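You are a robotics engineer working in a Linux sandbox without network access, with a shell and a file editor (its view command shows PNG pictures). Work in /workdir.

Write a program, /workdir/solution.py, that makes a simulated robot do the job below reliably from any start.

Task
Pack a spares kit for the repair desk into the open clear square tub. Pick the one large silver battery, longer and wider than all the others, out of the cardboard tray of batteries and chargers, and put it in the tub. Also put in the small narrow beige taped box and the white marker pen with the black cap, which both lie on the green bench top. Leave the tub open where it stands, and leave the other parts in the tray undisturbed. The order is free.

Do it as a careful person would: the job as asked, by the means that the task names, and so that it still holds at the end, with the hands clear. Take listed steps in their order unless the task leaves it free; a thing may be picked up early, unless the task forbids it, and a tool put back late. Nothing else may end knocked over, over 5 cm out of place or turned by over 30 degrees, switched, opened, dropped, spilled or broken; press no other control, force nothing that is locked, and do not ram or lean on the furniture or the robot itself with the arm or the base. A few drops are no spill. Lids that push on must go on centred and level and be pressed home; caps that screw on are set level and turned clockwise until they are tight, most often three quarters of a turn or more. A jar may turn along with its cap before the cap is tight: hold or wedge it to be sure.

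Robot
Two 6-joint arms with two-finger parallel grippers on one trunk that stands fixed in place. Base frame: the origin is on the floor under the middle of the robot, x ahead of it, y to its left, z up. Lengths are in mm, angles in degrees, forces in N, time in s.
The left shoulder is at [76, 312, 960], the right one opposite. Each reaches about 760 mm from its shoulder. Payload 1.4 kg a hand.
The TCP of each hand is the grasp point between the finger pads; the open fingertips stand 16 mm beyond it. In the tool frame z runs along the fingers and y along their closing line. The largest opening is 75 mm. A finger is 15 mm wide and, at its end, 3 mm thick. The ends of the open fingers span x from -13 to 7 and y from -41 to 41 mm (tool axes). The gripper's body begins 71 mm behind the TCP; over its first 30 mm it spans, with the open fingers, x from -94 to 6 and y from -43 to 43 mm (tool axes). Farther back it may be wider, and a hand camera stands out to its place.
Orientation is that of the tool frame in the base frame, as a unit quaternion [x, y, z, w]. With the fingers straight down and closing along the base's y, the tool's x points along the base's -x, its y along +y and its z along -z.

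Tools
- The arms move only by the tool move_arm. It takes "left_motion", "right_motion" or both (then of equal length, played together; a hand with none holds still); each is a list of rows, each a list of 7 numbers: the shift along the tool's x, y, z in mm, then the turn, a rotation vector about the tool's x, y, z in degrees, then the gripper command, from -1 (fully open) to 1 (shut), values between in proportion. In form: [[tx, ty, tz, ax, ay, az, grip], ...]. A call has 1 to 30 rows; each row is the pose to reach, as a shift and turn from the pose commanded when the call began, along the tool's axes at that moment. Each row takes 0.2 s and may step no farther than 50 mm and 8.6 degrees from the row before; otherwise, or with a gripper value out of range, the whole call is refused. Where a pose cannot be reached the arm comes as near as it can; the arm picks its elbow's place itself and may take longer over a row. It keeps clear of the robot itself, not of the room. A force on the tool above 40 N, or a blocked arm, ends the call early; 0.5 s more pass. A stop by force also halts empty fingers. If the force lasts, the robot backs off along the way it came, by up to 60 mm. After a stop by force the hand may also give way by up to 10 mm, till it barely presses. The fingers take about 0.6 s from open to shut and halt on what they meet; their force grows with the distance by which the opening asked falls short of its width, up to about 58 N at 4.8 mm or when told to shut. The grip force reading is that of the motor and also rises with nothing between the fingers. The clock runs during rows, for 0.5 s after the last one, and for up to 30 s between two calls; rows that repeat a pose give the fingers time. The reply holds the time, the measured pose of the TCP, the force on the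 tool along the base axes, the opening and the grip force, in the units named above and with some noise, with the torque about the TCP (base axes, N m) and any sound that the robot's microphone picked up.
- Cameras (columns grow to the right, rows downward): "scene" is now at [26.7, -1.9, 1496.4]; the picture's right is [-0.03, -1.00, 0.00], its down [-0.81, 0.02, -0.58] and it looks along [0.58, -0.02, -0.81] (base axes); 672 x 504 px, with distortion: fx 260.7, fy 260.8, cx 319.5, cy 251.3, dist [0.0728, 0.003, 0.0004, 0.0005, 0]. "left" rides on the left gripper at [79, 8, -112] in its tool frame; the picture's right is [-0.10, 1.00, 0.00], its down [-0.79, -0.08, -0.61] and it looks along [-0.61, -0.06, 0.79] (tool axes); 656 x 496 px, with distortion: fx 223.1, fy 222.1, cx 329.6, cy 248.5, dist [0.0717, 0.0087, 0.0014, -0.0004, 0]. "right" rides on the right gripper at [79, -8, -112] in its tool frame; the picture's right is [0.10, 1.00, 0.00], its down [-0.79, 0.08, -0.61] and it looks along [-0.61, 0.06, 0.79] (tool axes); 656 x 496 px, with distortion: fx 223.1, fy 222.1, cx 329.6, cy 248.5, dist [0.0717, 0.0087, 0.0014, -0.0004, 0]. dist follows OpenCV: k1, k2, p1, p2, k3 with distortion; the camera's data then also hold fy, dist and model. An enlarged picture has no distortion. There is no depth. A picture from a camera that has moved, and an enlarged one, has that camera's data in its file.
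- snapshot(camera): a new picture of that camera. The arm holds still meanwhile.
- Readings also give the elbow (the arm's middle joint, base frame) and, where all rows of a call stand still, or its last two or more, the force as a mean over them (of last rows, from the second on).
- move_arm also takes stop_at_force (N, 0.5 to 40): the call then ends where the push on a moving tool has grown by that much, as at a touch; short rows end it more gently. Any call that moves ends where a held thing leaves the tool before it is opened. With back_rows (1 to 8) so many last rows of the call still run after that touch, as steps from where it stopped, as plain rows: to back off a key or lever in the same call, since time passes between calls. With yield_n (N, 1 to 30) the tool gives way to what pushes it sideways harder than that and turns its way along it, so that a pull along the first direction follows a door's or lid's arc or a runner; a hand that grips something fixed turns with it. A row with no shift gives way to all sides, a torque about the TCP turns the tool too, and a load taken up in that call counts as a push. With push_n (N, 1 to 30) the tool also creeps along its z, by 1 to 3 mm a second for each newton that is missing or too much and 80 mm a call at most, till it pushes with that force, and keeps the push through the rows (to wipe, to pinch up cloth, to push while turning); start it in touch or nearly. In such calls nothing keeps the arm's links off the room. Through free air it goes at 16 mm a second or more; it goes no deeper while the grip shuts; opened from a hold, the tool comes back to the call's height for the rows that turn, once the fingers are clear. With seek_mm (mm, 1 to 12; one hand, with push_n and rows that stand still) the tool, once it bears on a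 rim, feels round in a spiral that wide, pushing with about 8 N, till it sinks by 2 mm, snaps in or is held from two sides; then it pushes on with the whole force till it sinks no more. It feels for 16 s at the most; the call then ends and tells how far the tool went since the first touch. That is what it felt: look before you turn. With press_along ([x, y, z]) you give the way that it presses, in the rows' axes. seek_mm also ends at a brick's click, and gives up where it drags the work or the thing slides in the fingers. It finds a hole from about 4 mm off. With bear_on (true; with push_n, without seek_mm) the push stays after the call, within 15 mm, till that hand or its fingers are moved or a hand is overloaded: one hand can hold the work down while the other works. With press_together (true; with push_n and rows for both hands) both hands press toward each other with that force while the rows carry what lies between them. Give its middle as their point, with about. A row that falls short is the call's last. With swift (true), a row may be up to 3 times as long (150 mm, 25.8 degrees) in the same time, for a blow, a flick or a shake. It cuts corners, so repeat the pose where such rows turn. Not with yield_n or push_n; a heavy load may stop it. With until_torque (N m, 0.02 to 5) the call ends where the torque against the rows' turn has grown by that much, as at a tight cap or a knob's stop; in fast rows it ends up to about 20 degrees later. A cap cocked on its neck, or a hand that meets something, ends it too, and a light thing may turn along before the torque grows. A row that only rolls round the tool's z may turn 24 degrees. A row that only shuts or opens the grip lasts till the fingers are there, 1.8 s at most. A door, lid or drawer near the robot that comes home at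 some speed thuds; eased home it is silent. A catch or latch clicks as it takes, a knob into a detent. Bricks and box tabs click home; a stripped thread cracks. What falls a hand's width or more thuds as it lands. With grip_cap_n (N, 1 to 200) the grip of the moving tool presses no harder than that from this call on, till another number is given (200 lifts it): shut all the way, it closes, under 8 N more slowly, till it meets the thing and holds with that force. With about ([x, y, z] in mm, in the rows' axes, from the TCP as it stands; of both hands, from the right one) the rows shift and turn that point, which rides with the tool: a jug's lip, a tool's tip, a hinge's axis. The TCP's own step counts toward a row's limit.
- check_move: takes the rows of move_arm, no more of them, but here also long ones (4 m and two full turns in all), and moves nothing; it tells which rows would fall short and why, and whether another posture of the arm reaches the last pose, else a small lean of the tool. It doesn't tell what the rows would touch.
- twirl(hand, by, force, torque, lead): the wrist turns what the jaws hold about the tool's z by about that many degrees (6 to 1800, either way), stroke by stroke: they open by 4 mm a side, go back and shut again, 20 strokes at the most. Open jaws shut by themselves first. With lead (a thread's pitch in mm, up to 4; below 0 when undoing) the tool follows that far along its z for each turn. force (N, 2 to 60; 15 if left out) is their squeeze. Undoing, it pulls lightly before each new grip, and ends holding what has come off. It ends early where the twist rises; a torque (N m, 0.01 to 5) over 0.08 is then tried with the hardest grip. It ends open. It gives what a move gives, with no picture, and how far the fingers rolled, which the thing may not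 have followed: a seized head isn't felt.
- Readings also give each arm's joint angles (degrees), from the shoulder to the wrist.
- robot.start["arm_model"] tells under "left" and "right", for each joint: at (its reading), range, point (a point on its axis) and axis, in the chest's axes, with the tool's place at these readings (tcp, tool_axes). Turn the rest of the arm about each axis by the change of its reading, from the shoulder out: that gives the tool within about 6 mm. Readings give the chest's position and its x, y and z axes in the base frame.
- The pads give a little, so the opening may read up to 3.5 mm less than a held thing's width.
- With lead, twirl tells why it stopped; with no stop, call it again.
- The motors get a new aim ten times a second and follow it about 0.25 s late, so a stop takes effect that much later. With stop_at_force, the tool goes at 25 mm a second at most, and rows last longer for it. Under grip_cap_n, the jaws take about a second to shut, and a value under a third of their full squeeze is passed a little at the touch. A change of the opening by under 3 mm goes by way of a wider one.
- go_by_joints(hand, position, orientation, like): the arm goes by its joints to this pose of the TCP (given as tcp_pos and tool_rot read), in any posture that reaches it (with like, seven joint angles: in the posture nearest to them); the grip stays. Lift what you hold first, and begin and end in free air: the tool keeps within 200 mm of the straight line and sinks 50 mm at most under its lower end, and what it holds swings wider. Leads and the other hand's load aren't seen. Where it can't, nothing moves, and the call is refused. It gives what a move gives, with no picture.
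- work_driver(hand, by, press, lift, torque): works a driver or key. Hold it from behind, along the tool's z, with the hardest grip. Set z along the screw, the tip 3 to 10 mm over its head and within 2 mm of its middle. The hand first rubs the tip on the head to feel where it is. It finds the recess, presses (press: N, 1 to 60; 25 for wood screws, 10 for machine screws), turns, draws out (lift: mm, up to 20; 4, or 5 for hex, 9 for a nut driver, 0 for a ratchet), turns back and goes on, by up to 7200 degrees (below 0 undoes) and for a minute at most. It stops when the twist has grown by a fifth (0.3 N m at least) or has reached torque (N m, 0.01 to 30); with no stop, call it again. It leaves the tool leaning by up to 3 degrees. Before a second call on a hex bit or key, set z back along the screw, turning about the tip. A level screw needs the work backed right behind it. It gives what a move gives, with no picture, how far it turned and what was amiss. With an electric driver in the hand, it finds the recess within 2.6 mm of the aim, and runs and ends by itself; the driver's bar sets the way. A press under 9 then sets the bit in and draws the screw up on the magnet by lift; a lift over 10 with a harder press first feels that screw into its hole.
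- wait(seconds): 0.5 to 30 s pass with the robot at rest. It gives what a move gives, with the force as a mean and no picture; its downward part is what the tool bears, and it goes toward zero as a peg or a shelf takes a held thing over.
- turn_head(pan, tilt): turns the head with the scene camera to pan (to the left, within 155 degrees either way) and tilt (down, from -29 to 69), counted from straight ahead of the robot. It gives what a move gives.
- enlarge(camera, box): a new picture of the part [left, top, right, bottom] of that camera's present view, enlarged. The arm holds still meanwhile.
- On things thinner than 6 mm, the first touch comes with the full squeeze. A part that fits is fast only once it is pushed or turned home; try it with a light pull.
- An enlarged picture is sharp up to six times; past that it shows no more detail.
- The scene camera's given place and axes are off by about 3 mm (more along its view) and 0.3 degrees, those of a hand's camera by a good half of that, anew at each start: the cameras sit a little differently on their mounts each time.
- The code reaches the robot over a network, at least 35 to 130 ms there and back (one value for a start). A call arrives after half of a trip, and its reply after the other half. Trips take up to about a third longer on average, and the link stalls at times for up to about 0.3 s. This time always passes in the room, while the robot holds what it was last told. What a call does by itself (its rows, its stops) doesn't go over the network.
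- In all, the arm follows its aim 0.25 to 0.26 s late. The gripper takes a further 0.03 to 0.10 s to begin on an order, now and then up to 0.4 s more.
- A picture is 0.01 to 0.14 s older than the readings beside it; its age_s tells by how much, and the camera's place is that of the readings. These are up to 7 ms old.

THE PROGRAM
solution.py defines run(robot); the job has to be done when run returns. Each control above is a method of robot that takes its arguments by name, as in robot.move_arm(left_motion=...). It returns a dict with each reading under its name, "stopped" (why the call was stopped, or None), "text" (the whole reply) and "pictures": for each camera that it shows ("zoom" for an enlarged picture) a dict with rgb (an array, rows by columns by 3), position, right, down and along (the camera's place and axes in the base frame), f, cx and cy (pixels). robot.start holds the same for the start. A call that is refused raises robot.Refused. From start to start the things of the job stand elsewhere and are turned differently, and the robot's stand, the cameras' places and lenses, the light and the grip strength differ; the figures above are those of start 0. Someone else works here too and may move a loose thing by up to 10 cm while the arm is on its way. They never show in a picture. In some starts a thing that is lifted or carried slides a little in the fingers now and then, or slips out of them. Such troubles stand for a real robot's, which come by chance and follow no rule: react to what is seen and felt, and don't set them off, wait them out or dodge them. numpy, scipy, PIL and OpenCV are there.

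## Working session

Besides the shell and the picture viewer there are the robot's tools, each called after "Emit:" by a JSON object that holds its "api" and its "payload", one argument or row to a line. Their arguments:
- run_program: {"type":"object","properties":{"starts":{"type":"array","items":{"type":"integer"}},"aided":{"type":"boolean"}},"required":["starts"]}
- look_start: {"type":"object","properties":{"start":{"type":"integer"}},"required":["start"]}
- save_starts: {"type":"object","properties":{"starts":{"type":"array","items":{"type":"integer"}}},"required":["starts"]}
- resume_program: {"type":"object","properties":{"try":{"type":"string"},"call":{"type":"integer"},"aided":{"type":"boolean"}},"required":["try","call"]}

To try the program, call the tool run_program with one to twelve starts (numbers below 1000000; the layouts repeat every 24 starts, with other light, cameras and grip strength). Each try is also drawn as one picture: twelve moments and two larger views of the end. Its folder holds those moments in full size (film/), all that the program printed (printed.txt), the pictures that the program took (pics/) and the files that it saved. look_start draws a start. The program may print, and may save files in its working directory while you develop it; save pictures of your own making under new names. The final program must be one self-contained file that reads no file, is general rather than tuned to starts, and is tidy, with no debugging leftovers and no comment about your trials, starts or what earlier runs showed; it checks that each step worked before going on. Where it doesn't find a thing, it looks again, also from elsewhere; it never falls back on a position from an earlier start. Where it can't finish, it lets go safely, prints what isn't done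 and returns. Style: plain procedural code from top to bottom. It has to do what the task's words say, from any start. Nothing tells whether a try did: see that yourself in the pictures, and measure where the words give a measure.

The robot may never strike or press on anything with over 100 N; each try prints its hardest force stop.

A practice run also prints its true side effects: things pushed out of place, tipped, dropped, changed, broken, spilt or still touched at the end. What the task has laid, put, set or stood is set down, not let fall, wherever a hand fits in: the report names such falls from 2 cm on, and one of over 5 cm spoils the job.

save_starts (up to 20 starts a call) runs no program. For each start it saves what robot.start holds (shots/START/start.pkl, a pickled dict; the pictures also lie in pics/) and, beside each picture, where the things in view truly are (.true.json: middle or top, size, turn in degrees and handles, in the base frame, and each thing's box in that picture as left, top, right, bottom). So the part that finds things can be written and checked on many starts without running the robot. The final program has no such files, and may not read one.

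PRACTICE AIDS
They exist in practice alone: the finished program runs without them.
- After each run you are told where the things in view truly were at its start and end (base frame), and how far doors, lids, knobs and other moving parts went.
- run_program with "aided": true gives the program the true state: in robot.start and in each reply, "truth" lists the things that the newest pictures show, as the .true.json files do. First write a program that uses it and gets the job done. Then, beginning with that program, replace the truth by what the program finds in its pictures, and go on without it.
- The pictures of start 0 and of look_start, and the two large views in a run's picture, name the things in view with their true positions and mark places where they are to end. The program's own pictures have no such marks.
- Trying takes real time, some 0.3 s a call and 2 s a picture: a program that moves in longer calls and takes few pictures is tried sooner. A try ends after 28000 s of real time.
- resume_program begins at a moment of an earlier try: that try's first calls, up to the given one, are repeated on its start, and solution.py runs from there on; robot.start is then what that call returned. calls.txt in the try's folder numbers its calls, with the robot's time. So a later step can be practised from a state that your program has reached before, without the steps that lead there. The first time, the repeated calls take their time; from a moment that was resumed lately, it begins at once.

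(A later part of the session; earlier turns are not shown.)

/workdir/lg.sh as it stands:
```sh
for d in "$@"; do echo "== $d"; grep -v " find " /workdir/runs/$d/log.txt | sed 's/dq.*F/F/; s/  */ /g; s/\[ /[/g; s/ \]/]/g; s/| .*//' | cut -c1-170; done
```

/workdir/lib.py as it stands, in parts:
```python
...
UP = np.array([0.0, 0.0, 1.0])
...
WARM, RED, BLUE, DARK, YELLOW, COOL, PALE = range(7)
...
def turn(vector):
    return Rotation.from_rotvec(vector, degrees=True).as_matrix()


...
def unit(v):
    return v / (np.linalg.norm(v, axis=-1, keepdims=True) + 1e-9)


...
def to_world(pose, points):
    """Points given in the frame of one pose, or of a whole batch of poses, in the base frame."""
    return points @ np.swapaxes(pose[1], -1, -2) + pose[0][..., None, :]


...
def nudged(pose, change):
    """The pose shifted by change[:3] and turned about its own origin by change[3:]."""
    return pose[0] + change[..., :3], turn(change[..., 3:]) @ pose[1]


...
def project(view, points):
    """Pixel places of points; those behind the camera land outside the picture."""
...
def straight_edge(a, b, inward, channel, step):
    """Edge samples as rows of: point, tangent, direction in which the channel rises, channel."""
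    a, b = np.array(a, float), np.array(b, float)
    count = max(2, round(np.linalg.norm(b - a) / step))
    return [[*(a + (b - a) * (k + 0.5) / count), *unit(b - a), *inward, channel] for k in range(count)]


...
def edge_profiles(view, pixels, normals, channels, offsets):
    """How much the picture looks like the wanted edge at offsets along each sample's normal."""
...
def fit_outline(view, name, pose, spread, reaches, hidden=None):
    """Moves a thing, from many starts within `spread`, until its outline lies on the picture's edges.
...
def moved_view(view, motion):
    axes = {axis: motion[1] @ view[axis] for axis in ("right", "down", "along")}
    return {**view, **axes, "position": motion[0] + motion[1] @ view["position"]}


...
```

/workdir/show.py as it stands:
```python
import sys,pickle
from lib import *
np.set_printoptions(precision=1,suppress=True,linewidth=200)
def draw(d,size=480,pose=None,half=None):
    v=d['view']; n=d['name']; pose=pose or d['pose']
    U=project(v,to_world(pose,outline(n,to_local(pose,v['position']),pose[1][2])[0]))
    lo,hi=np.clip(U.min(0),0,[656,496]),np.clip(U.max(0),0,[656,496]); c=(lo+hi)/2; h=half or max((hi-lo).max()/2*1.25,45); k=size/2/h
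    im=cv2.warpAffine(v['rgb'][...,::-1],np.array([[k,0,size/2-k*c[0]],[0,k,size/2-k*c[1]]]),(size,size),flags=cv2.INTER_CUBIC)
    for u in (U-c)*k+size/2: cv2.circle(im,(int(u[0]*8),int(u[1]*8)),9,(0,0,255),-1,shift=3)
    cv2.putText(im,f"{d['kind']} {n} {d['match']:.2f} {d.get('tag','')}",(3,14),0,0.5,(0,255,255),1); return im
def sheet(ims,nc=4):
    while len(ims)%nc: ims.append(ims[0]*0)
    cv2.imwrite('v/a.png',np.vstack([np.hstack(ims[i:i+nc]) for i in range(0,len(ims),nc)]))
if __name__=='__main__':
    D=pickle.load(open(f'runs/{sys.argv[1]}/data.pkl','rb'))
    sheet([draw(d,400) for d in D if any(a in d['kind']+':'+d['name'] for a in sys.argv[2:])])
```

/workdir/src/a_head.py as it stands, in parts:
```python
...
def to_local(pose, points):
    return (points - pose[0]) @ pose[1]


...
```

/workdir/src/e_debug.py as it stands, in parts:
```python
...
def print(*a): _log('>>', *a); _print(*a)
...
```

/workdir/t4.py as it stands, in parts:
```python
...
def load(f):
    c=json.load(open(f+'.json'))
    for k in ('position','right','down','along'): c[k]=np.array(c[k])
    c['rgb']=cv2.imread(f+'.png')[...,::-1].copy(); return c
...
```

```bash
cd /workdir; sh lg.sh 010_start17 010_start8 | head -130; ls runs/010_start8 runs/010_start8/film; ls runs/010_start8/pics | head -50
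```

```text
== 010_start17
 truth 1 large battery [620. 355. 731. -92. 3.]
 truth 1 clear kit tub [686. -16. 770. -102. 0.]
 truth 1 narrow taped box [522. -159. 740. 72. 0.]
 truth 1 marker pen [460. 44. 729. 156. 0.]
PLAN battery left -1 12 [-10.6 7. -10.9] [11.1 11. -6.8 -14.1 54. -0.]
 locate battery 0.82 cost 5.2 err [-4.9 -10.1 -9.2 -2.3 2. 3.9] d [-4.9 -10.1 -9.2 -2.3 2. 3.9]
 #12 mv [610.7 351.3 794.5] miss [-1.4 0.7 -2.6] F [-0.5, -0.1, 1.6] w 44.9
 locate battery 0.88 cost 1.6 err [-6.4 -13.6 -7.6 -2.5 2. 3.4] d [-1.4 -3.5 1.6 -0.2 0. -0.5]
 #15 mv [611.4 353.8 768.7] miss [7.2 1.8 4.9] F [-1.4, -0.9, 2.2] w 44.9
 locate battery 0.88 cost 0.3 err [-7. -13.5 -6.8 -2.3 2.1 3.5] d [-0.6 0.1 0.8 0.1 0.1 0.1]
 #18 mv [611.7 354.2 742.3] miss [0.1 0.7 0.9] F [-0.9, 0.2, 1.4] w 44.9
 truth 19 large battery [618. 356. 731. -94. 3.]
 #19 open 0 -> 29.0 31.7 tool [610.8 354.4 739.2]
 inhand battery 0.88 [9.3 0. 9.2] -> [11.6 0.1 9.8] [-0.8 0.3 1.]
 !! 21 move_arm stopped in row 10 (left hand): the held thing left the tool; the commanded pose is now the measured one 
 truth 21 large battery [621. 356. 731. -91. 3.]
>> stopped in row 10 (left hand): the held thing left the tool; the commanded pose is now the measured one
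 #23 mv [611.8 353.3 866.1] miss [-7.1 0.1 -5.3] F [3.5, 1.5, -1.2] w 0.0
PLAN battery left -1 10 [-10.8 7.6 -10.7] [8.5 10.6 -9. -12.8 52.4 -0.2]
 locate battery 0.78 cost 1.6 err [-6.4 -14.2 -15.3 -1.7 1.8 5.1] d [0.5 -0.7 -8.5 0.7 -0.2 1.5]
 #37 mv [610.5 351. 793.8] miss [-1.1 0.7 -2.8] F [-2.6, -1.0, 1.0] w 44.9
 locate battery 0.82 cost 1.8 err [-6.8 -17.1 -12.3 -1.7 1.7 4.7] d [-0.4 -2.8 3.1 -0.1 -0.2 -0.4]
 #40 mv [610.8 352.4 767.2] miss [-1. 0.9 -1.9] F [-8.3, -1.4, -0.6] w 44.9
 locate battery 0.88 cost 1.2 err [-7.5 -16.7 -10.2 -1.4 1.6 4.5] d [-0.7 0.4 2. 0.3 -0.1 -0.1]
 #43 mv [611.6 352.8 740.1] miss [0.5 0.5 4.6] F [-5.3, -0.3, 1.3] w 44.9
 truth 44 large battery [629. 356. 729. -86. 1.]
 #44 open 0 -> 0.0 15.5 tool [612.4 353.3 744.2]
>> the battery is not between the fingers
 #46 mv [612.4 353.3 865.3] miss [-13. -2.5 1.2] F [2.1, 0.3, -1.7] w 0.0
PLAN battery left -1 20 [-10.9 19.1 -14.3] [4.9 7.1 -10.6 -12.3 51.8 0.]
 locate battery 0.85 cost 0.4 err [-8.4 -17.9 -10.8 -0.5 1.7 3.6] d [-0.9 -1.2 -0.6 0.9 0.1 -0.9]
 #60 mv [616.8 351.5 794.5] miss [-1.2 -0.5 -2.9] F [0.7, -0.3, 1.7] w 45.5
 locate battery 0.87 cost 2.0 err [-8.9 -19. -6.4 -0.4 1.5 3.5] d [-0.5 -1. 4.4 0.1 -0.1 -0.1]
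 #63 mv [617.1 351.2 767.2] miss [-3. 0.2 -5.2] F [-3.4, -0.9, 1.9] w 45.5
 locate battery 0.87 cost 0.2 err [-9.3 -18.4 -5.4 -0.3 1.5 3.6] d [-0.4 0.6 1. 0.1 0. 0.]
 #66 mv [617.4 351. 740.5] miss [1. -0.6 2.4] F [-9.1, -1.3, 2.3] w 45.5
 truth 67 large battery [652. 359. 728. -81. 0.]
 #67 open 0 -> 0.0 33.6 tool [624.6 349.8 745.5]
>> the battery is not between the fingers
 #69 mv [624.6 349.8 869.2] miss [-6.1 -0.3 1.4] F [7.2, 0.8, 0.4] w 0.0
PLAN battery left 1 222 [-21.4 -4.2 16.9] [-0.5 28.5 3.6 -27.2 48.9 10.2]
 locate battery 0.84 cost 0.5 err [-9.2 -14.1 -7. 0.9 1. 3.3] d [0.1 4.3 -1.6 1.1 -0.6 -0.2]
 #82 mv [633.1 381.5 795.1] miss [5. 2.9 9.1] F [-7.2, -1.5, 1.3] w 45.2
 locate battery 0.87 cost 0.8 err [-9.3 -11.9 -7.3 1.2 0.6 2.9] d [-0.1 2.2 -0.3 0.3 -0.3 -0.5]
 #85 mv [633.2 380.6 770.7] miss [13.2 5.1 17.8] F [4.6, 2.0, 4.7] w 45.5
 locate battery 0.89 cost 0.4 err [-9.2 -11.6 -6.3 1.1 0.5 2.6] d [0. 0.3 1.1 -0.1 -0.1 -0.2]
 #88 mv [633.7 380.2 744.4] miss [14.4 5.9 44.2] F [1.4, 1.4, 9.3] w 45.2
>> the fingers did not get down round the battery
 #90 mv [648.2 386.1 871.2] miss [-22.6 -3.8 -8.] F [7.5, 1.3, -0.8] w 45.2
PLAN battery left 1 211 [-20.5 -3.2 17.1] [-6.5 1.3 3.9 -8.8 50.6 -11.9]
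 locate battery 0.85 cost 0.3 err [-10.2 -11.8 -8.7 0.5 0.4 2.8] d [-1. -0.2 -2.4 -0.6 -0.1 0.2]
 #102 mv [633.7 381.1 794.9] miss [6. 0.8 7.3] F [-7.5, -1.6, 0.8] w 45.2
 locate battery 0.89 cost 0.5 err [-9.9 -10.4 -8.3 0.6 0.1 2.5] d [0.3 1.4 0.4 0.1 -0.3 -0.4]
 #105 mv [633.6 380.6 769.9] miss [13. 2.3 17.7] F [3.0, 2.3, 4.5] w 45.2
 locate battery 0.89 cost 0.4 err [-9.7 -9.8 -7.1 0.5 -0.1 2.2] d [0.2 0.6 1.1 -0. -0.1 -0.3]
 #108 mv [633.9 380.2 743.3] miss [22.1 2.8 28.3] F [-5.4, -0.5, 3.8] w 45.5
>> the fingers did not get down round the battery
 #110 mv [655.9 383.1 871.8] miss [-25.1 -4.3 -7.4] F [3.7, 0.3, -0.7] w 45.2
PLAN battery left 1 203 [-20.9 -2.6 17.2] [-4. 14.4 4.5 -16.2 51.9 -1.6]
 locate battery 0.86 cost 0.2 err [-11.1 -10.2 -9.2 -0.1 -0. 2.4] d [-1.4 -0.3 -2.1 -0.6 0.1 0.2]
 #122 mv [633.3 381.7 794.8] miss [6.3 1.8 6.8] F [3.8, 1.6, 2.0] w 45.2
 locate battery 0.89 cost 0.5 err [-11. -8.8 -8. -0.1 -0.3 2.2] d [0.1 1.3 1.2 -0. -0.3 -0.2]
 #125 mv [633.4 381.2 769.5] miss [12.5 3.5 17.5] F [1.7, 2.0, 4.9] w 45.2
 locate battery 0.89 cost 0.3 err [-10.6 -8.6 -6.9 -0.2 -0.5 2.] d [0.4 0.2 1.1 -0.1 -0.2 -0.2]
 #128 mv [633.6 381. 743.] miss [14.1 3.7 44.1] F [-0.7, 0.9, 9.5] w 45.2
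>> the fingers did not get down round the battery
 #130 mv [647.6 384.8 871.2] miss [-22.5 -3.9 -7.2] F [6.9, 1.3, -0.4] w 45.2
PLAN battery left 1 206 [-20.7 -1.2 17.5] [-3.7 12.4 4.3 -15. 53. -3.]
 locate battery 0.88 cost 0.3 err [-11.8 -8.2 -9.8 -0.5 -0.5 1.8] d [-1.2 0.5 -2.9 -0.4 0. -0.2]
 #142 mv [633.9 380.8 794.9] miss [5.8 0.8 6.4] F [-6.4, -1.5, 1.0] w 45.2
 locate battery 0.89 cost 0.4 err [-11.3 -7.8 -8.4 -0.7 -0.8 1.6] d [0.5 0.4 1.4 -0.2 -0.4 -0.2]
 #145 mv [633.8 380.7 769.2] miss [12.5 1.7 17.2] F [5.2, 1.7, 5.4] w 45.2
 locate battery 0.88 cost 0.5 err [-10.8 -8.1 -7.1 -0.9 -1. 1.4] d [0.5 -0.3 1.3 -0.2 -0.2 -0.1]
 #148 mv [633.8 380.9 742.4] miss [14.3 1.7 44.2] F [1.9, 1.5, 9.9] w 45.2
>> the fingers did not get down round the battery
 #150 mv [648.1 382.6 871.4] miss [-18.7 -2. 1.8] F [3.3, 0.3, -1.2] w 45.2
== 010_start8
 truth 1 large battery [620. 356. 731. -92. 3.]
 truth 1 clear kit tub [654. -54. 770. 96. 0.]
 truth 1 narrow taped box [484. -268. 740. 140. 0.]
 truth 1 marker pen [465. -29. 729. -141. 0.]
PLAN battery left -1 6 [-12. 3.4 -9.8] [7.7 -19.3 -14.8 20.3 43.5 -34.9]
 locate battery 0.73 cost 0.7 err [-0.8 3.1 -1.6 1.1 0.4 2.6] d [-0.8 3.1 -1.6 1.1 0.4 2.6]
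 #12 mv [619.4 361.5 792.1] miss [-2.6 1.2 -3.] F [-3.8, -1.3, 0.7] w 44.7
 locate battery 0.79 cost 0.6 err [-1.6 0.3 -1. 0.7 0.6 2.3] d [-0.8 -2.8 0.6 -0.4 0.1 -0.3]
 #15 mv [619.6 362.8 766.] miss [-3.2 0.1 -4.1] F [-5.9, 0.0, 0.7] w 44.7
 locate battery 0.84 cost 5.2 err [-1.5 -4.8 -3.5 0.6 0.6 2.3] d [0.1 -5.1 -2.5 -0. 0. 0.]
 #18 mv [619.7 367.3 742.6] miss [0.5 0.6 2.5] F [-7.7, -1.7, 1.3] w 44.7
 truth 19 large battery [640. 357. 728. -83. 0.]
 #19 open 0 -> 0.0 36.3 tool [620.9 367.8 745.5]
>> the battery is not between the fingers
 #21 mv [620.9 367.8 865.2] miss [-15.6 -3.1 0.] F [4.8, 0.4, -1.0] w 0.0
PLAN battery left 1 60 [-13.7 0.5 17.8] [-0.6 -6. 0.3 5.3 49. -16.3]
 locate battery 0.90 cost 1.5 err [-0.5 2.1 -8.2 2.4 -0. 2.] d [1. 7. -4.7 1.8 -0.6 -0.3]
 #34 mv [631.8 382. 795.1] miss [-1.6 -1.2 -3.1] F [0.9, 1.4, 0.9] w 44.7
 locate battery 0.88 cost 0.2 err [-0.2 1.2 -7.9 2.2 -0.2 1.5] d [0.3 -0.9 0.3 -0.2 -0.2 -0.5]
 #37 mv [631.7 383.4 769.5] miss [1.7 -0.3 3.3] F [-6.1, -2.2, 1.7] w 44.7
 locate battery 0.87 cost 1.0 err [0.1 -1.5 -8.5 1.9 -0.3 1.2] d [0.3 -2.7 -0.6 -0.4 -0.1 -0.3]
 #40 mv [631.6 384.8 744.] miss [-3.4 -0.4 -1.5] F [-5.8, -3.1, 2.1] w 44.7
 truth 41 large battery [657. 358. 728. -83. 0.]
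 #41 open 0 -> 0.0 33.8 tool [632.8 385.3 743.2]
>> the battery is not between the fingers
 #43 mv [632.8 385.3 869.4] miss [-10.8 -0.7 0.9] F [4.5, 0.5, -1.3] w 0.0
PLAN battery left 1 345 [-20.8 4.8 18.4] [-1. -6.7 -1. 1. 51.2 -15.5]
 locate battery 0.88 cost 0.8 err [-0.4 3.9 -10. 3.1 -0.5 0.7] d [-0.5 5.4 -1.5 1.2 -0.2 -0.5]
 #55 mv [648.5 391.2 795.4] miss [4.8 1.1 -1.2] F [2.5, 1.0, 0.6] w 45.5
 locate battery 0.88 cost 0.3 err [0. 2.9 -8.6 2.8 -0.8 0.4] d [0.4 -1. 1.3 -0.3 -0.2 -0.2]
 #58 mv [648.4 391.8 769.] miss [7.7 1.4 16.9] F [3.5, 1.8, 5.6] w 45.5
 locate battery 0.89 cost 0.4 err [0.5 1.7 -7.8 2.6 -0.9 0.5] d [0.5 -1.2 0.8 -0.2 -0.2 0.1]
 #61 mv [648.4 392.6 742.3] miss [17.6 2.8 22.8] F [-6.1, -1.9, 3.0] w 45.5
>> the fingers did not get down round the battery
 #63 mv [666. 395.4 872.6] miss [-18.5 -2.6 0.9] F [4.7, 1.0, -0.6] w 45.5
PLAN battery left 1 345 [-20.8 6.2 18.7] [-0.1 -6.8 -2.4 6.9 50.7 -19.6]
 locate battery 0.89 cost 0.5 err [-0.8 5.1 -9.9 2.9 -0.8 0.4] d [-1.3 3.3 -2.1 0.4 0.1 -0.2]
 #75 mv [648.7 391.5 795.5] miss [4.3 0.8 2.6] F [-4.2, -1.0, 0.2] w 45.5
 locate battery 0.88 cost 0.4 err [-0.1 3.9 -8.3 2.6 -1. 0.3] d [0.7 -1.2 1.6 -0.3 -0.3 -0.]
 #78 mv [648.5 392.1 768.8] miss [7.3 2. 16.6] F [2.2, -0.4, 5.7] w 45.5
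 locate battery 0.89 cost 0.5 err [0.5 2.2 -7.7 2.3 -1.2 0.3] d [0.6 -1.7 0.7 -0.3 -0.2 -0.]
 #81 mv [648.4 393. 742.3] miss [19. 2.8 20.7] F [-2.4, -1.0, 3.0] w 45.5
>> the fingers did not get down round the battery
 #83 mv [667.4 395.8 873.] miss [-18. -2.3 1.3] F [4.8, 0.5, 0.4] w 45.5
PLAN battery left 1 346 [-21. 6.5 18.7] [0.4 -3.1 -4.2 14.2 48.1 -24.9]
 locate battery 0.88 cost 0.3 err [-0.7 4.1 -10.2 2.3 -1.1 0.2] d [-1.2 1.9 -2.6 0. 0.2 -0.1]
 #95 mv [648.9 389. 795.5] miss [4.6 -0. -0.] F [2.0, 0.4, 0.9] w 45.5
 locate battery 0.89 cost 0.6 err [-0.3 2.5 -8.4 2. -1.3 0.2] d [0.4 -1.7 1.8 -0.3 -0.2 0.]
 #98 mv [648.9 389.6 768.7] miss [7.1 1.1 16.4] F [-4.8, -1.6, 5.6] w 45.5
 locate battery 0.88 cost 0.7 err [0.4 0.5 -7.7 1.6 -1.4 0.2] d [0.7 -2. 0.8 -0.4 -0.2 -0.]
 #101 mv [648.7 390.8 742.] miss [17.9 1.5 22.] F [-1.5, -0.8, 2.9] w 45.5
>> the fingers did not get down round the battery
runs/010_start8:
calls.txt
data.pkl
film
film.png
joints.pkl
log.txt
pics
printed.txt
solution.py

runs/010_start8/film:
00_0s.png
01_27s.png
02_44s.png
03_63s.png
04_92s.png
05_113s.png
06_163s.png
07_196s.png
08_232s.png
09_262s.png
10_308s.png
11_353s.png
000_left.json
000_left.png
000_right.json
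000_right.png
000_scene.json
000_scene.png
004_scene.json
004_scene.png
005_zoom.json
005_zoom.png
006_zoom.json
006_zoom.png
012_left.json
012_left.png
016_left.json
016_left.png
020_left.json
020_left.png
034_scene.json
034_scene.png
035_zoom.json
035_zoom.png
036_zoom.json
036_zoom.png
040_left.json
040_left.png
044_left.json
044_left.png
048_left.json
048_left.png
060_scene.json
060_scene.png
061_zoom.json
061_zoom.png
062_zoom.json
062_zoom.png
066_left.json
066_left.png
069_left.json
069_left.png
073_left.json
073_left.png
084_scene.json
084_scene.png
085_zoom.json
085_zoom.png
086_zoom.json
086_zoom.png
090_left.json
090_left.png
```

View /workdir/start0/pics/000_scene.png

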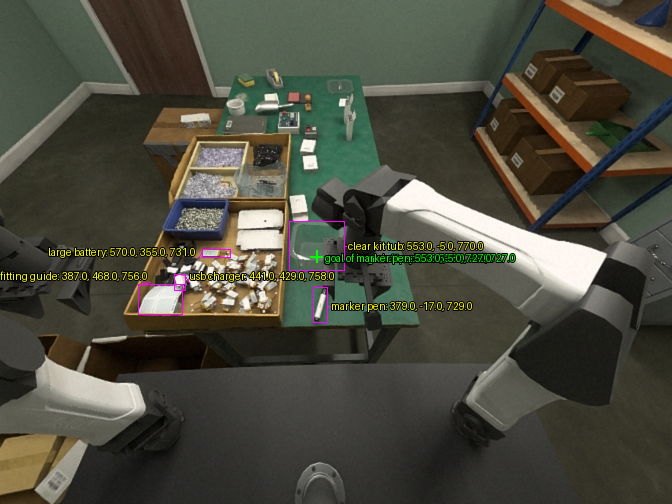

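```bash
cd /workdir; cat mk.py; python3 - <<'E'
import cv2,numpy as np
fs=['runs/010_start8/pics/012_left.png','runs/010_start8/pics/020_left.png','runs/010_start8/pics/005_zoom.png','runs/010_start17/pics/020_left.png']
import glob
print(sorted(glob.glob('runs/010_start17/pics/*left.png'))[:8])
ims=[cv2.resize(cv2.imread(f),(820,620),interpolation=cv2.INTER_CUBIC) for f in fs]
cv2.imwrite('v/a.png',np.vstack([np.hstack(ims[:2]),np.hstack(ims[2:])]))
E
```

```text
import sys,cv2,numpy as np
out=sys.argv[1]; nc=int(sys.argv[2]); fs=sys.argv[3:]
ims=[cv2.imread(f) for f in fs]
h,w=ims[0].shape[:2]
if w*nc>2000: s=2000/(w*nc); w=int(w*s); h=int(h*s)
ims=[cv2.resize(i,(w,h),interpolation=cv2.INTER_AREA) for i in ims]
for i,f in zip(ims,fs): cv2.putText(i,f.replace('runs/','').replace('pics/','')[-32:],(3,14),0,0.45,(0,255,255),1)
while len(ims)%nc: ims.append(ims[0]*0)
cv2.imwrite(out,np.vstack([np.hstack(ims[i:i+nc]) for i in range(0,len(ims),nc)]))
['runs/010_start17/pics/000_left.png', 'runs/010_start17/pics/012_left.png', 'runs/010_start17/pics/016_left.png', 'runs/010_start17/pics/020_left.png', 'runs/010_start17/pics/025_left.png', 'runs/010_start17/pics/045_left.png', 'runs/010_start17/pics/049_left.png', 'runs/010_start17/pics/053_left.png']
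```

View /workdir/v/a.png

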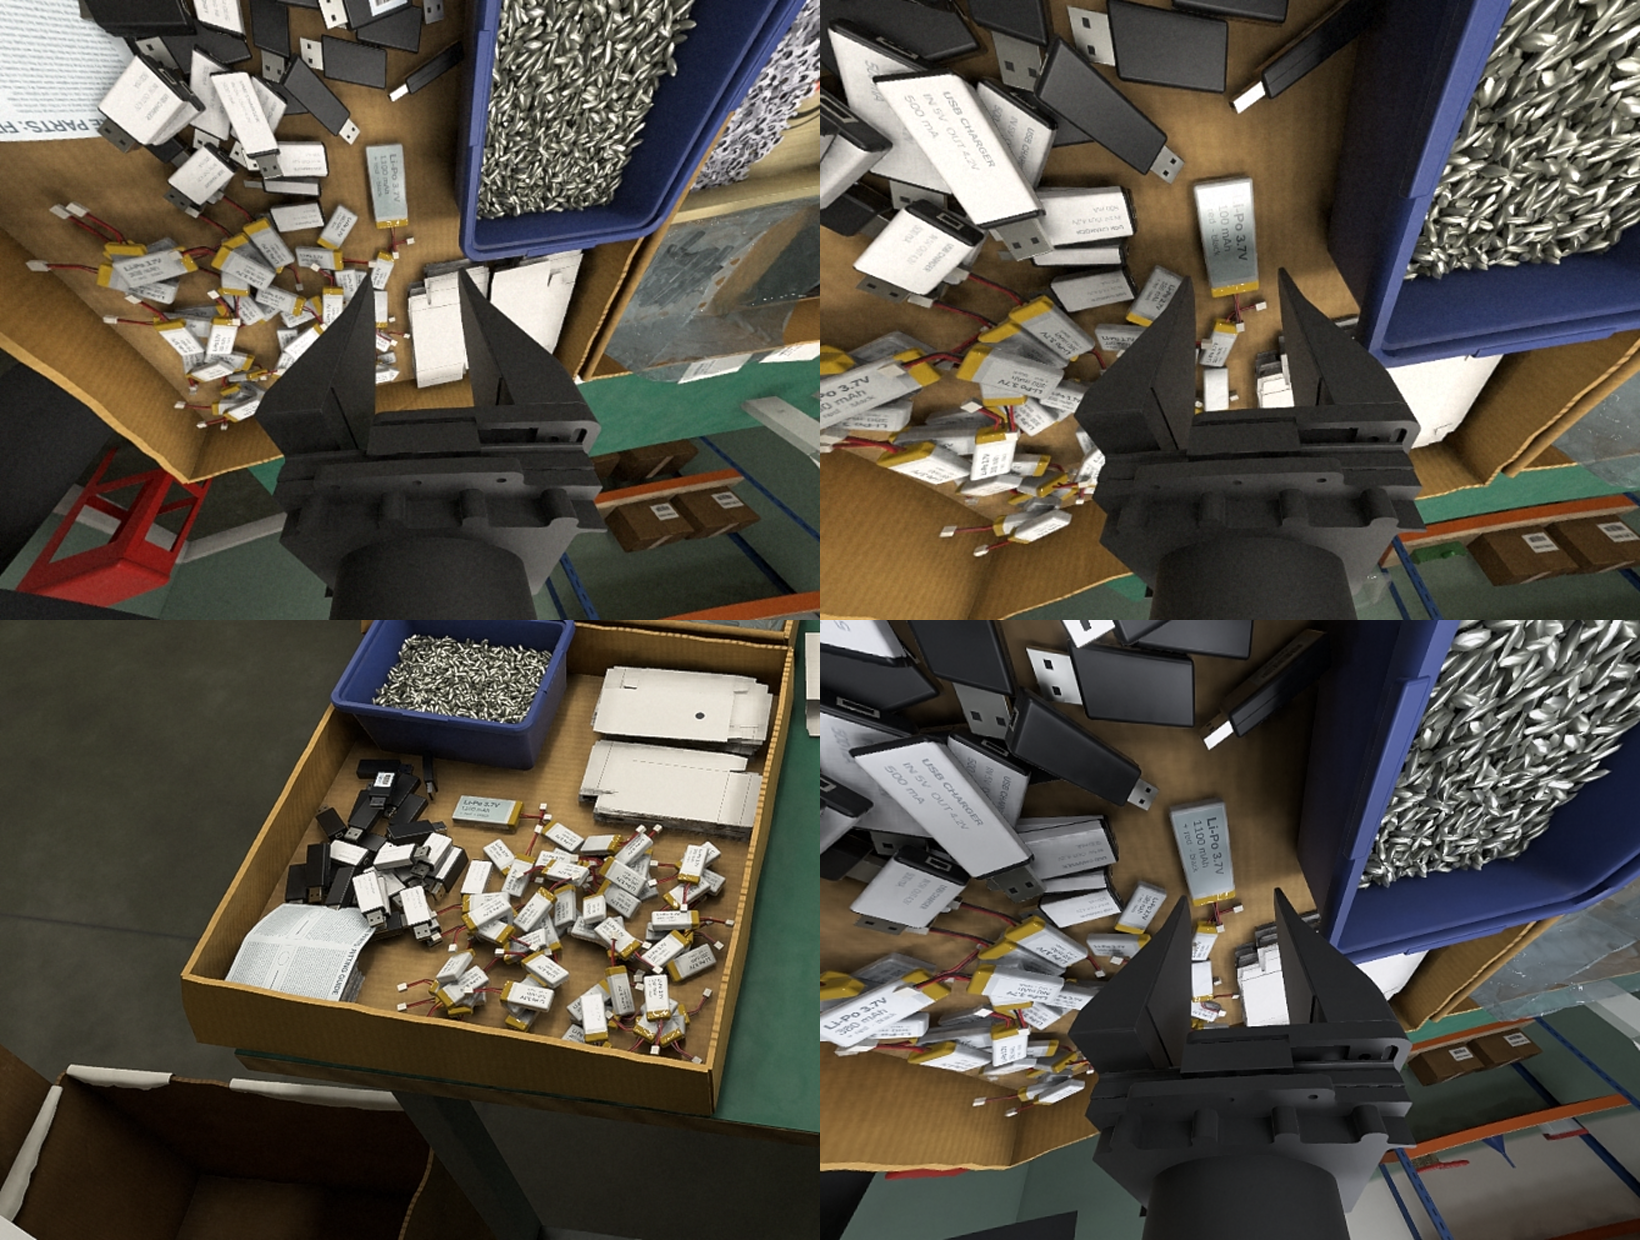

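```bash
cd /workdir; cat > t12.py <<'E'
from show import *
ims=[]
for r,idx in (('010_start8',[0,2,3,5]),('010_start17',[0,2,8,11]),('010_start16',[0,2]),('009_start0',[0,2])):
    D=[d for d in pickle.load(open(f'runs/{r}/data.pkl','rb')) if d['kind']=='locate' and d['name']=='battery']
    for i in idx:
        d=D[i]; d['tag']=str(to_local(d['pose'],d['view']['position']).round())
        ims.append(draw(d,440))
sheet(ims)
E
python3 t12.py; python3 -c "
import json,glob
f=sorted(glob.glob('/workdir/shots/0/pics/*scene*.true.json'))[0]
print([t for t in json.load(open(f)) if 'batt' in t['name']] if isinstance(json.load(open(f)),list) else json.load(open(f)))"
```

```text
{'time_s': 0.0, 'things': [{'name': 'large battery', 'centre': [570.0, 355.0, 731.0], 'size': [94.0, 29.0, 9.0], 'yaw': -92.0, 'tilt': 3, 'foot_top_z': [724.0, 738.0], 'box': [202, 249, 230, 257]}, {'name': 'clear kit tub', 'centre': [553.0, -5.0, 770.0], 'size': [176.0, 162.0, 100.0], 'yaw': 85.0, 'tilt': 0, 'foot_top_z': [720.0, 820.0], 'box': [289, 221, 344, 270]}, {'name': 'narrow taped box', 'centre': [524.0, -165.0, 740.0], 'size': [85.0, 50.0, 40.0], 'yaw': -51.0, 'tilt': 0, 'foot_top_z': [720.0, 760.0]}, {'name': 'marker pen', 'centre': [379.0, -17.0, 729.0], 'size': [135.0, 20.0, 18.0], 'yaw': -16.0, 'tilt': 0, 'foot_top_z': [720.0, 738.0], 'box': [313, 287, 327, 322]}, {'name': 'kit leaflet', 'centre': [357.0, 478.0, 753.0], 'corners': [[381.0, 432.0, 753.0], [387.0, 520.0, 752.0], [333.0, 524.0, 752.0], [327.0, 436.0, 752.0]], 'top_z': 754.0, 'own_corners': [[387.0, 520.0, 752.0], [333.0, 524.0, 752.0], [327.0, 436.0, 752.0], [381.0, 432.0, 753.0]], 'lies_open': 1.0}, {'name': 'folded leaflet', 'centre': [357.0, 469.0, 752.0], 'size': [54.0, 88.0, 2.0], 'yaw': -178.0, 'tilt': 0, 'foot_top_z':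 [751.0, 752.0]}, {'name': 'folded leaflet', 'centre': [358.0, 467.0, 749.0], 'size': [54.0, 88.0, 2.0], 'yaw': 179.0, 'tilt': 0, 'foot_top_z': [748.0, 749.0]}, {'name': 'folded leaflet', 'centre': [357.0, 472.0, 743.0], 'size': [54.0, 88.0, 2.0], 'yaw': -177.0, 'tilt': 0, 'foot_top_z': [742.0, 743.0]}, {'name': 'fitting guide', 'centre': [387.0, 468.0, 756.0], 'corners': [[330.0, 417.0, 764.0], [445.0, 419.0, 739.0], [441.0, 518.0, 734.0], [328.0, 517.0, 759.0]], 'top_z': 764.0, 'own_corners': [[441.0, 518.0, 734.0], [328.0, 517.0, 759.0], [330.0, 417.0, 764.0], [445.0, 419.0, 739.0]], 'lies_open': 1.0, 'box': [138, 284, 182, 314]}, {'name': 'folded leaflet', 'centre': [358.0, 472.0, 740.0], 'size': [54.0, 88.0, 2.0], 'yaw': 177.0, 'tilt': 0, 'foot_top_z': [739.0, 740.0]}, {'name': 'folded leaflet', 'centre': [357.0, 471.0, 738.0], 'size': [54.0, 88.0, 2.0], 'yaw': 176.0, 'tilt': 0, 'foot_top_z': [737.0, 739.0]}, {'name': 'folded leaflet', 'centre': [359.0, 470.0, 732.0], 'size': [54.0, 88.0, 2.0], 'yaw': 179.0, 'tilt': 0, 'foot_top_z': [731.0, 733.0]}, {'name': 'folded leaflet', 'centre': [357.0, 471.0, 729.0], 'size': [54.0, 88.0, 2.0], 'yaw': -178.0, 'tilt': 0, 'foot_top_z': [728.0, 730.0]}, {'name': 'folded leaflet', 'centre': [358.0, 469.0, 728.0], 'size': [54.0, 88.0, 2.0], 'yaw': 178.0, 'tilt': 0, 'foot_top_z': [727.0, 728.0]}, {'name': 'folded leaflet', 'centre': [357.0, 468.0, 726.0], 'size': [54.0, 88.0, 2.0], 'yaw': 180.0, 'tilt': 0, 'foot_top_z': [725.0, 727.0]}, {'name': 'usb charger', 'centre': [441.0, 429.0, 758.0], 'size': [52.0, 19.0, 10.0], 'yaw': -150.0, 'tilt': 7, 'foot_top_z': [750.0, 766.0], 'box': [174, 274, 185, 290]}]}Traceback (most recent call last):
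  File "/workdir/t12.py", line 6, in <module>
    d=D[i]; d['tag']=str(to_local(d['pose'],d['view']['position']).round())
      ~^^^
IndexError: list index out of range
```

View /workdir/v/a.png

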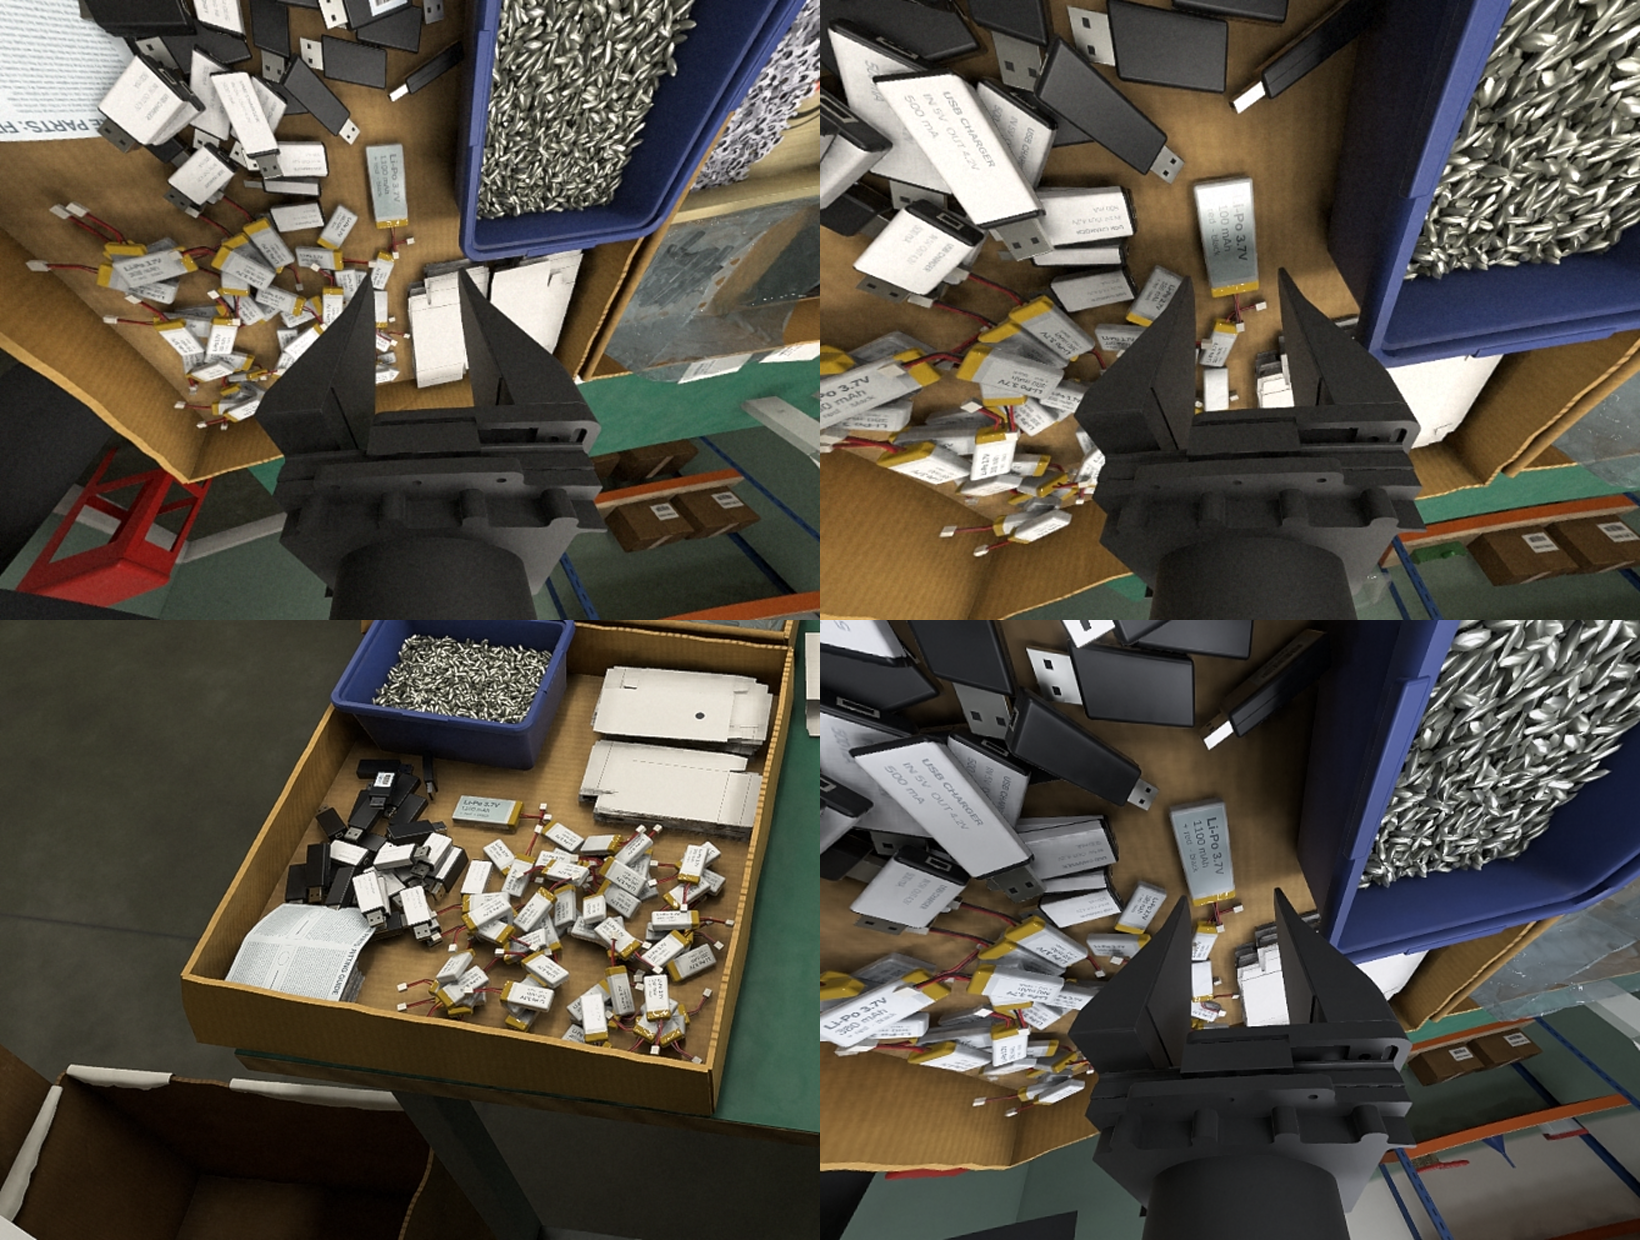

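```bash
cd /workdir; sed -i 's/d=D\[i\];/d=D[min(i,len(D)-1)];/; s/draw(d,440)/draw(d,380)/' t12.py; python3 t12.py
```

```text
(no output)
```

View /workdir/v/a.png

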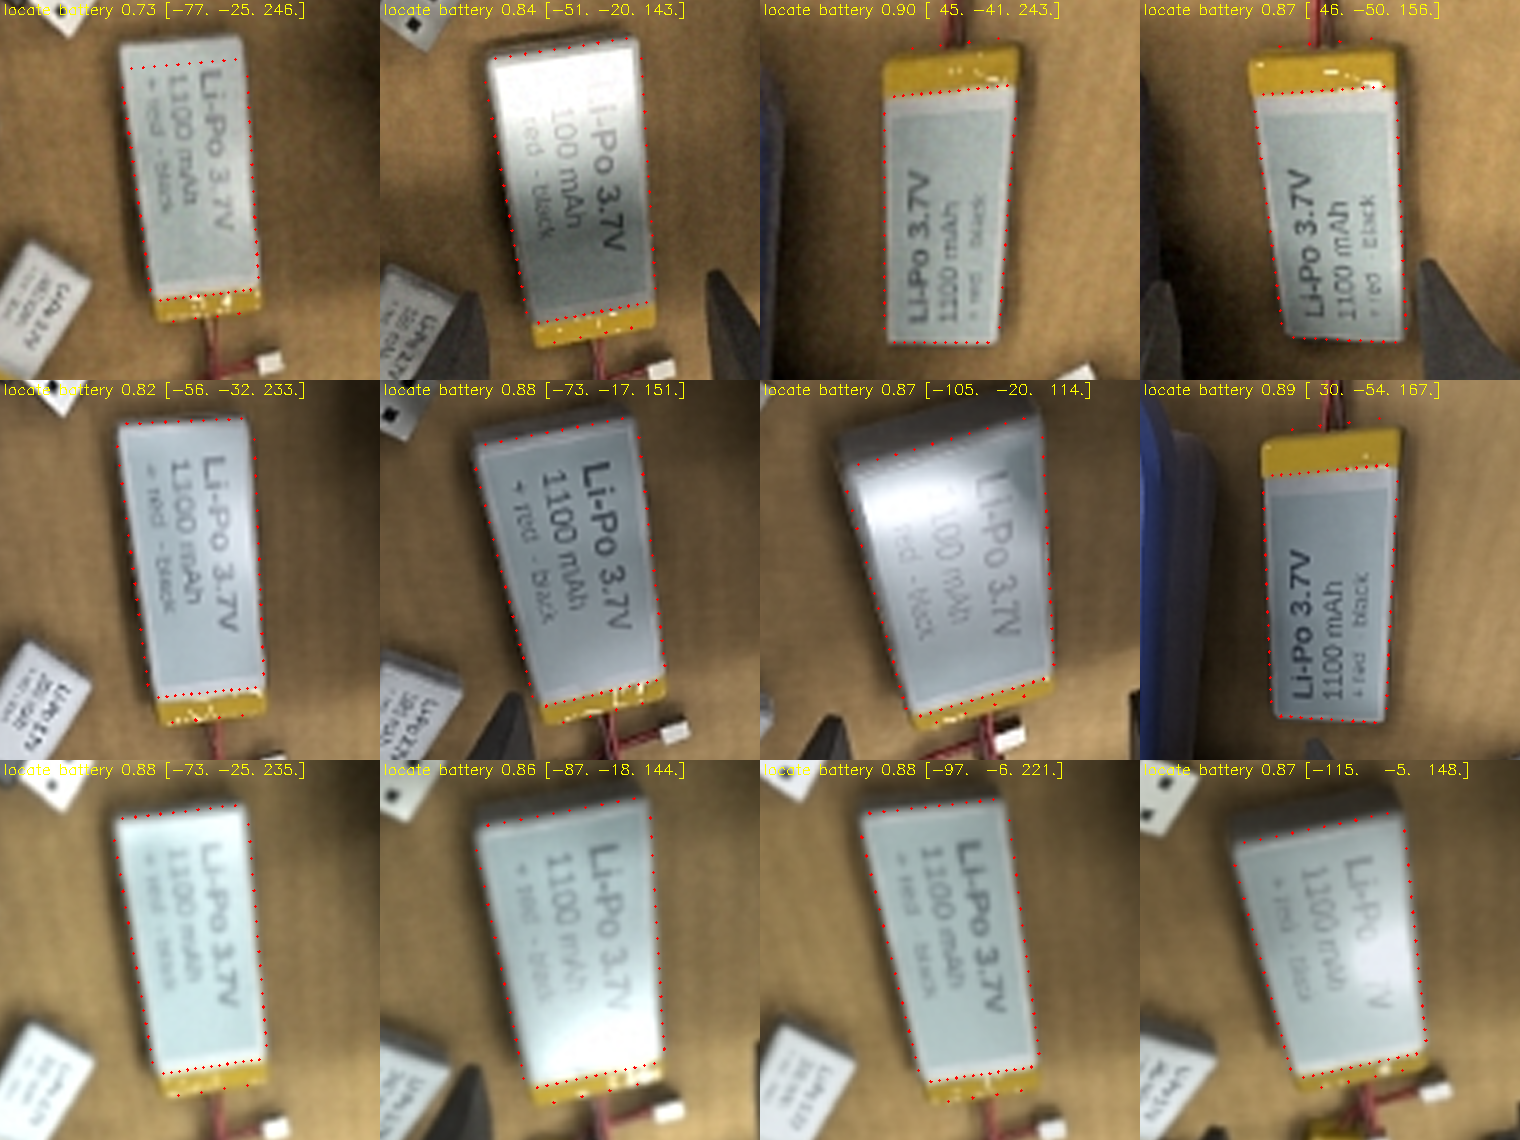

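```bash
cd /workdir; cat > t13.py <<'E'
import lib,re
from show import *
def edges(s,eye):
    b,t,w,e=s
    z=4.0
    rows = straight_edge([b, -12, z], [b, 12, z], [1, 0, 0], BLUE, 2.4)
    rows += straight_edge([t, -12, z], [t, 12, z], [1, 0, 0], YELLOW, 2)
    rows += straight_edge([e, -12, z], [e, 12, z], [-1, 0, 0], YELLOW, 4)
    for side in (-1, 1):
        rows += straight_edge([-28, w * side, z], [21, w * side, z], [0, -side, 0], BLUE, 3)
    return rows
S0=np.array([-30,24,13.9,30.])
lib.battery_edges=lambda eye: edges(S0,eye)
G=[]
for r in ('010_start8','010_start17','010_start16','009_start0','009_start1','008_start0'):
    D=[d for d in pickle.load(open(f'runs/{r}/data.pkl','rb')) if d['kind']=='locate' and d['name']=='battery']
    T=[];cur=None
    for l in open(f'runs/{r}/log.txt'):
        if 'truth' in l and 'battery' in l: cur=np.array(l.split('[')[1].split(']')[0].split(),float)
        if 'locate battery' in l: T.append(cur)
    for k in range(0,min(len(D),12),3):
        t=T[k]; R=turn(t[3]*UP)@turn([0,-t[4],0]); P=(t[:3]-16.5*R[:,0],R)
        obs=[]
        for d in D[k:k+3]:
            v=dict(d['view']); s=fit_outline(v,'battery',d['pose'],[4,4,8,4,6,3],[14,7,3])
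            rows=np.array(edges(S0,0)); pts,tan,ris,ch=rows[:,:3],rows[:,3:6],rows[:,6:9],rows[:,9].astype(int)
            px,al,to=(project(v,to_world(s['pose'],pts+q)) for q in (0,tan,ris))
            n=unit((al-px)[:,::-1]*[1,-1]); n*=np.sign((n*(to-px)).sum(1))[:,None]
            off=np.arange(-3,3.01,.1); pr=edge_profiles(v,px,n,ch,off)**4
            o=(pr*off).sum(1)/(pr.sum(1)+1e-9); ok=pr.max(1)>0.05
            obs.append((d['raw'],d['arm']['read'],px+o[:,None]*n,n,ok,s['match']))
        G.append((r,k,P,obs,D[k+2]['arm']['error']))
def res(x,fix=None):
    pts=np.array(edges(x[:4],0))[:,:3]; out=[[(x[0]+30)*10]]
    for i,(r,k,P,obs,e0) in enumerate(G):
        e=x[4+6*i:10+6*i]
        for raw,read,px,n,ok,m in obs:
            out.append((((project(moved_view(raw,nudged(read,e)),to_world(P,pts))-px)*n).sum(1))[ok])
        out.append(e[3:]/3*1.5)
    return np.concatenate(out)
s=least_squares(res,np.r_[S0,np.concatenate([g[4] for g in G])],loss='soft_l1')
print(s.x[:4].round(2).tolist(),np.sqrt(np.mean(s.fun**2)))
for i,g in enumerate(G): print(g[0],g[1],s.x[4+6*i:10+6*i],g[4],[round(float(o[5]),2) for o in g[3]])
E
python3 t13.py
```

```text
Traceback (most recent call last):
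  File "/workdir/t13.py", line 32, in <module>
    G.append((r,k,P,obs,D[k+2]['arm']['error']))
                        ~^^^^^
IndexError: list index out of range
```

```bash
cd /workdir; sed -i 's/range(0,min(len(D),12),3)/range(0,min(len(D),12)-2,3)/' t13.py; python3 t13.py
```

```text
Traceback (most recent call last):
  File "/workdir/t13.py", line 16, in <module>
    D=[d for d in pickle.load(open(f'runs/{r}/data.pkl','rb')) if d['kind']=='locate' and d['name']=='battery']
                              ~~~~^^^^^^^^^^^^^^^^^^^^^^^^^^^
FileNotFoundError: [Errno 2] No such file or directory: 'runs/008_start0/data.pkl'
```

```bash
cd /workdir; sed -i "s/,'008_start0'//" t13.py; python3 t13.py
```

```text
[-30.0, 26.0, 14.32, 32.3] 0.7519742440269401
010_start8 0 [-3.9 -7.1  0.5  4.9 -0.3  0.9] [-1.6  0.3 -1.   0.7  0.6  2.3] [0.86, 0.89, 0.92]
010_start8 3 [ 0.5 -4.  -4.9  5.7  0.   1.9] [-0.2  1.2 -7.9  2.2 -0.2  1.5] [0.91, 0.89, 0.89]
010_start8 6 [ 2.  -1.8 -3.7  4.6  0.8  2.2] [ 0.   2.9 -8.6  2.8 -0.8  0.4] [0.91, 0.89, 0.87]
010_start8 9 [ 2.5 -2.9 -3.5  5.   1.   2.3] [-0.1  3.9 -8.3  2.6 -1.   0.3] [0.91, 0.86, 0.86]
010_start17 0 [-1.8 -5.4 -0.6  1.3  0.8  1.6] [ -6.4 -13.6  -7.6  -2.5   2.    3.4] [0.91, 0.91, 0.89]
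010_start17 3 [-0.9 -5.1 -0.9  1.2  0.9  2.1] [ -6.8 -17.1 -12.3  -1.7   1.7   4.7] [0.9, 0.91, 0.91]
010_start17 6 [-1.8 -3.3  1.1  0.5  1.   2.3] [ -8.9 -19.   -6.4  -0.4   1.5   3.5] [0.89, 0.87, 0.91]
010_start17 9 [-0.2  2.3 -0.5 -1.   1.1  2. ] [ -9.3 -11.9  -7.3   1.2   0.6   2.9] [0.93, 0.94, 0.94]
010_start16 0 [-0.7 -1.6  2.4  0.5 -0.4  0.1] [ 1.1 -4.1 -6.   0.4 -0.2  1.9] [0.9, 0.89, 0.85]
```

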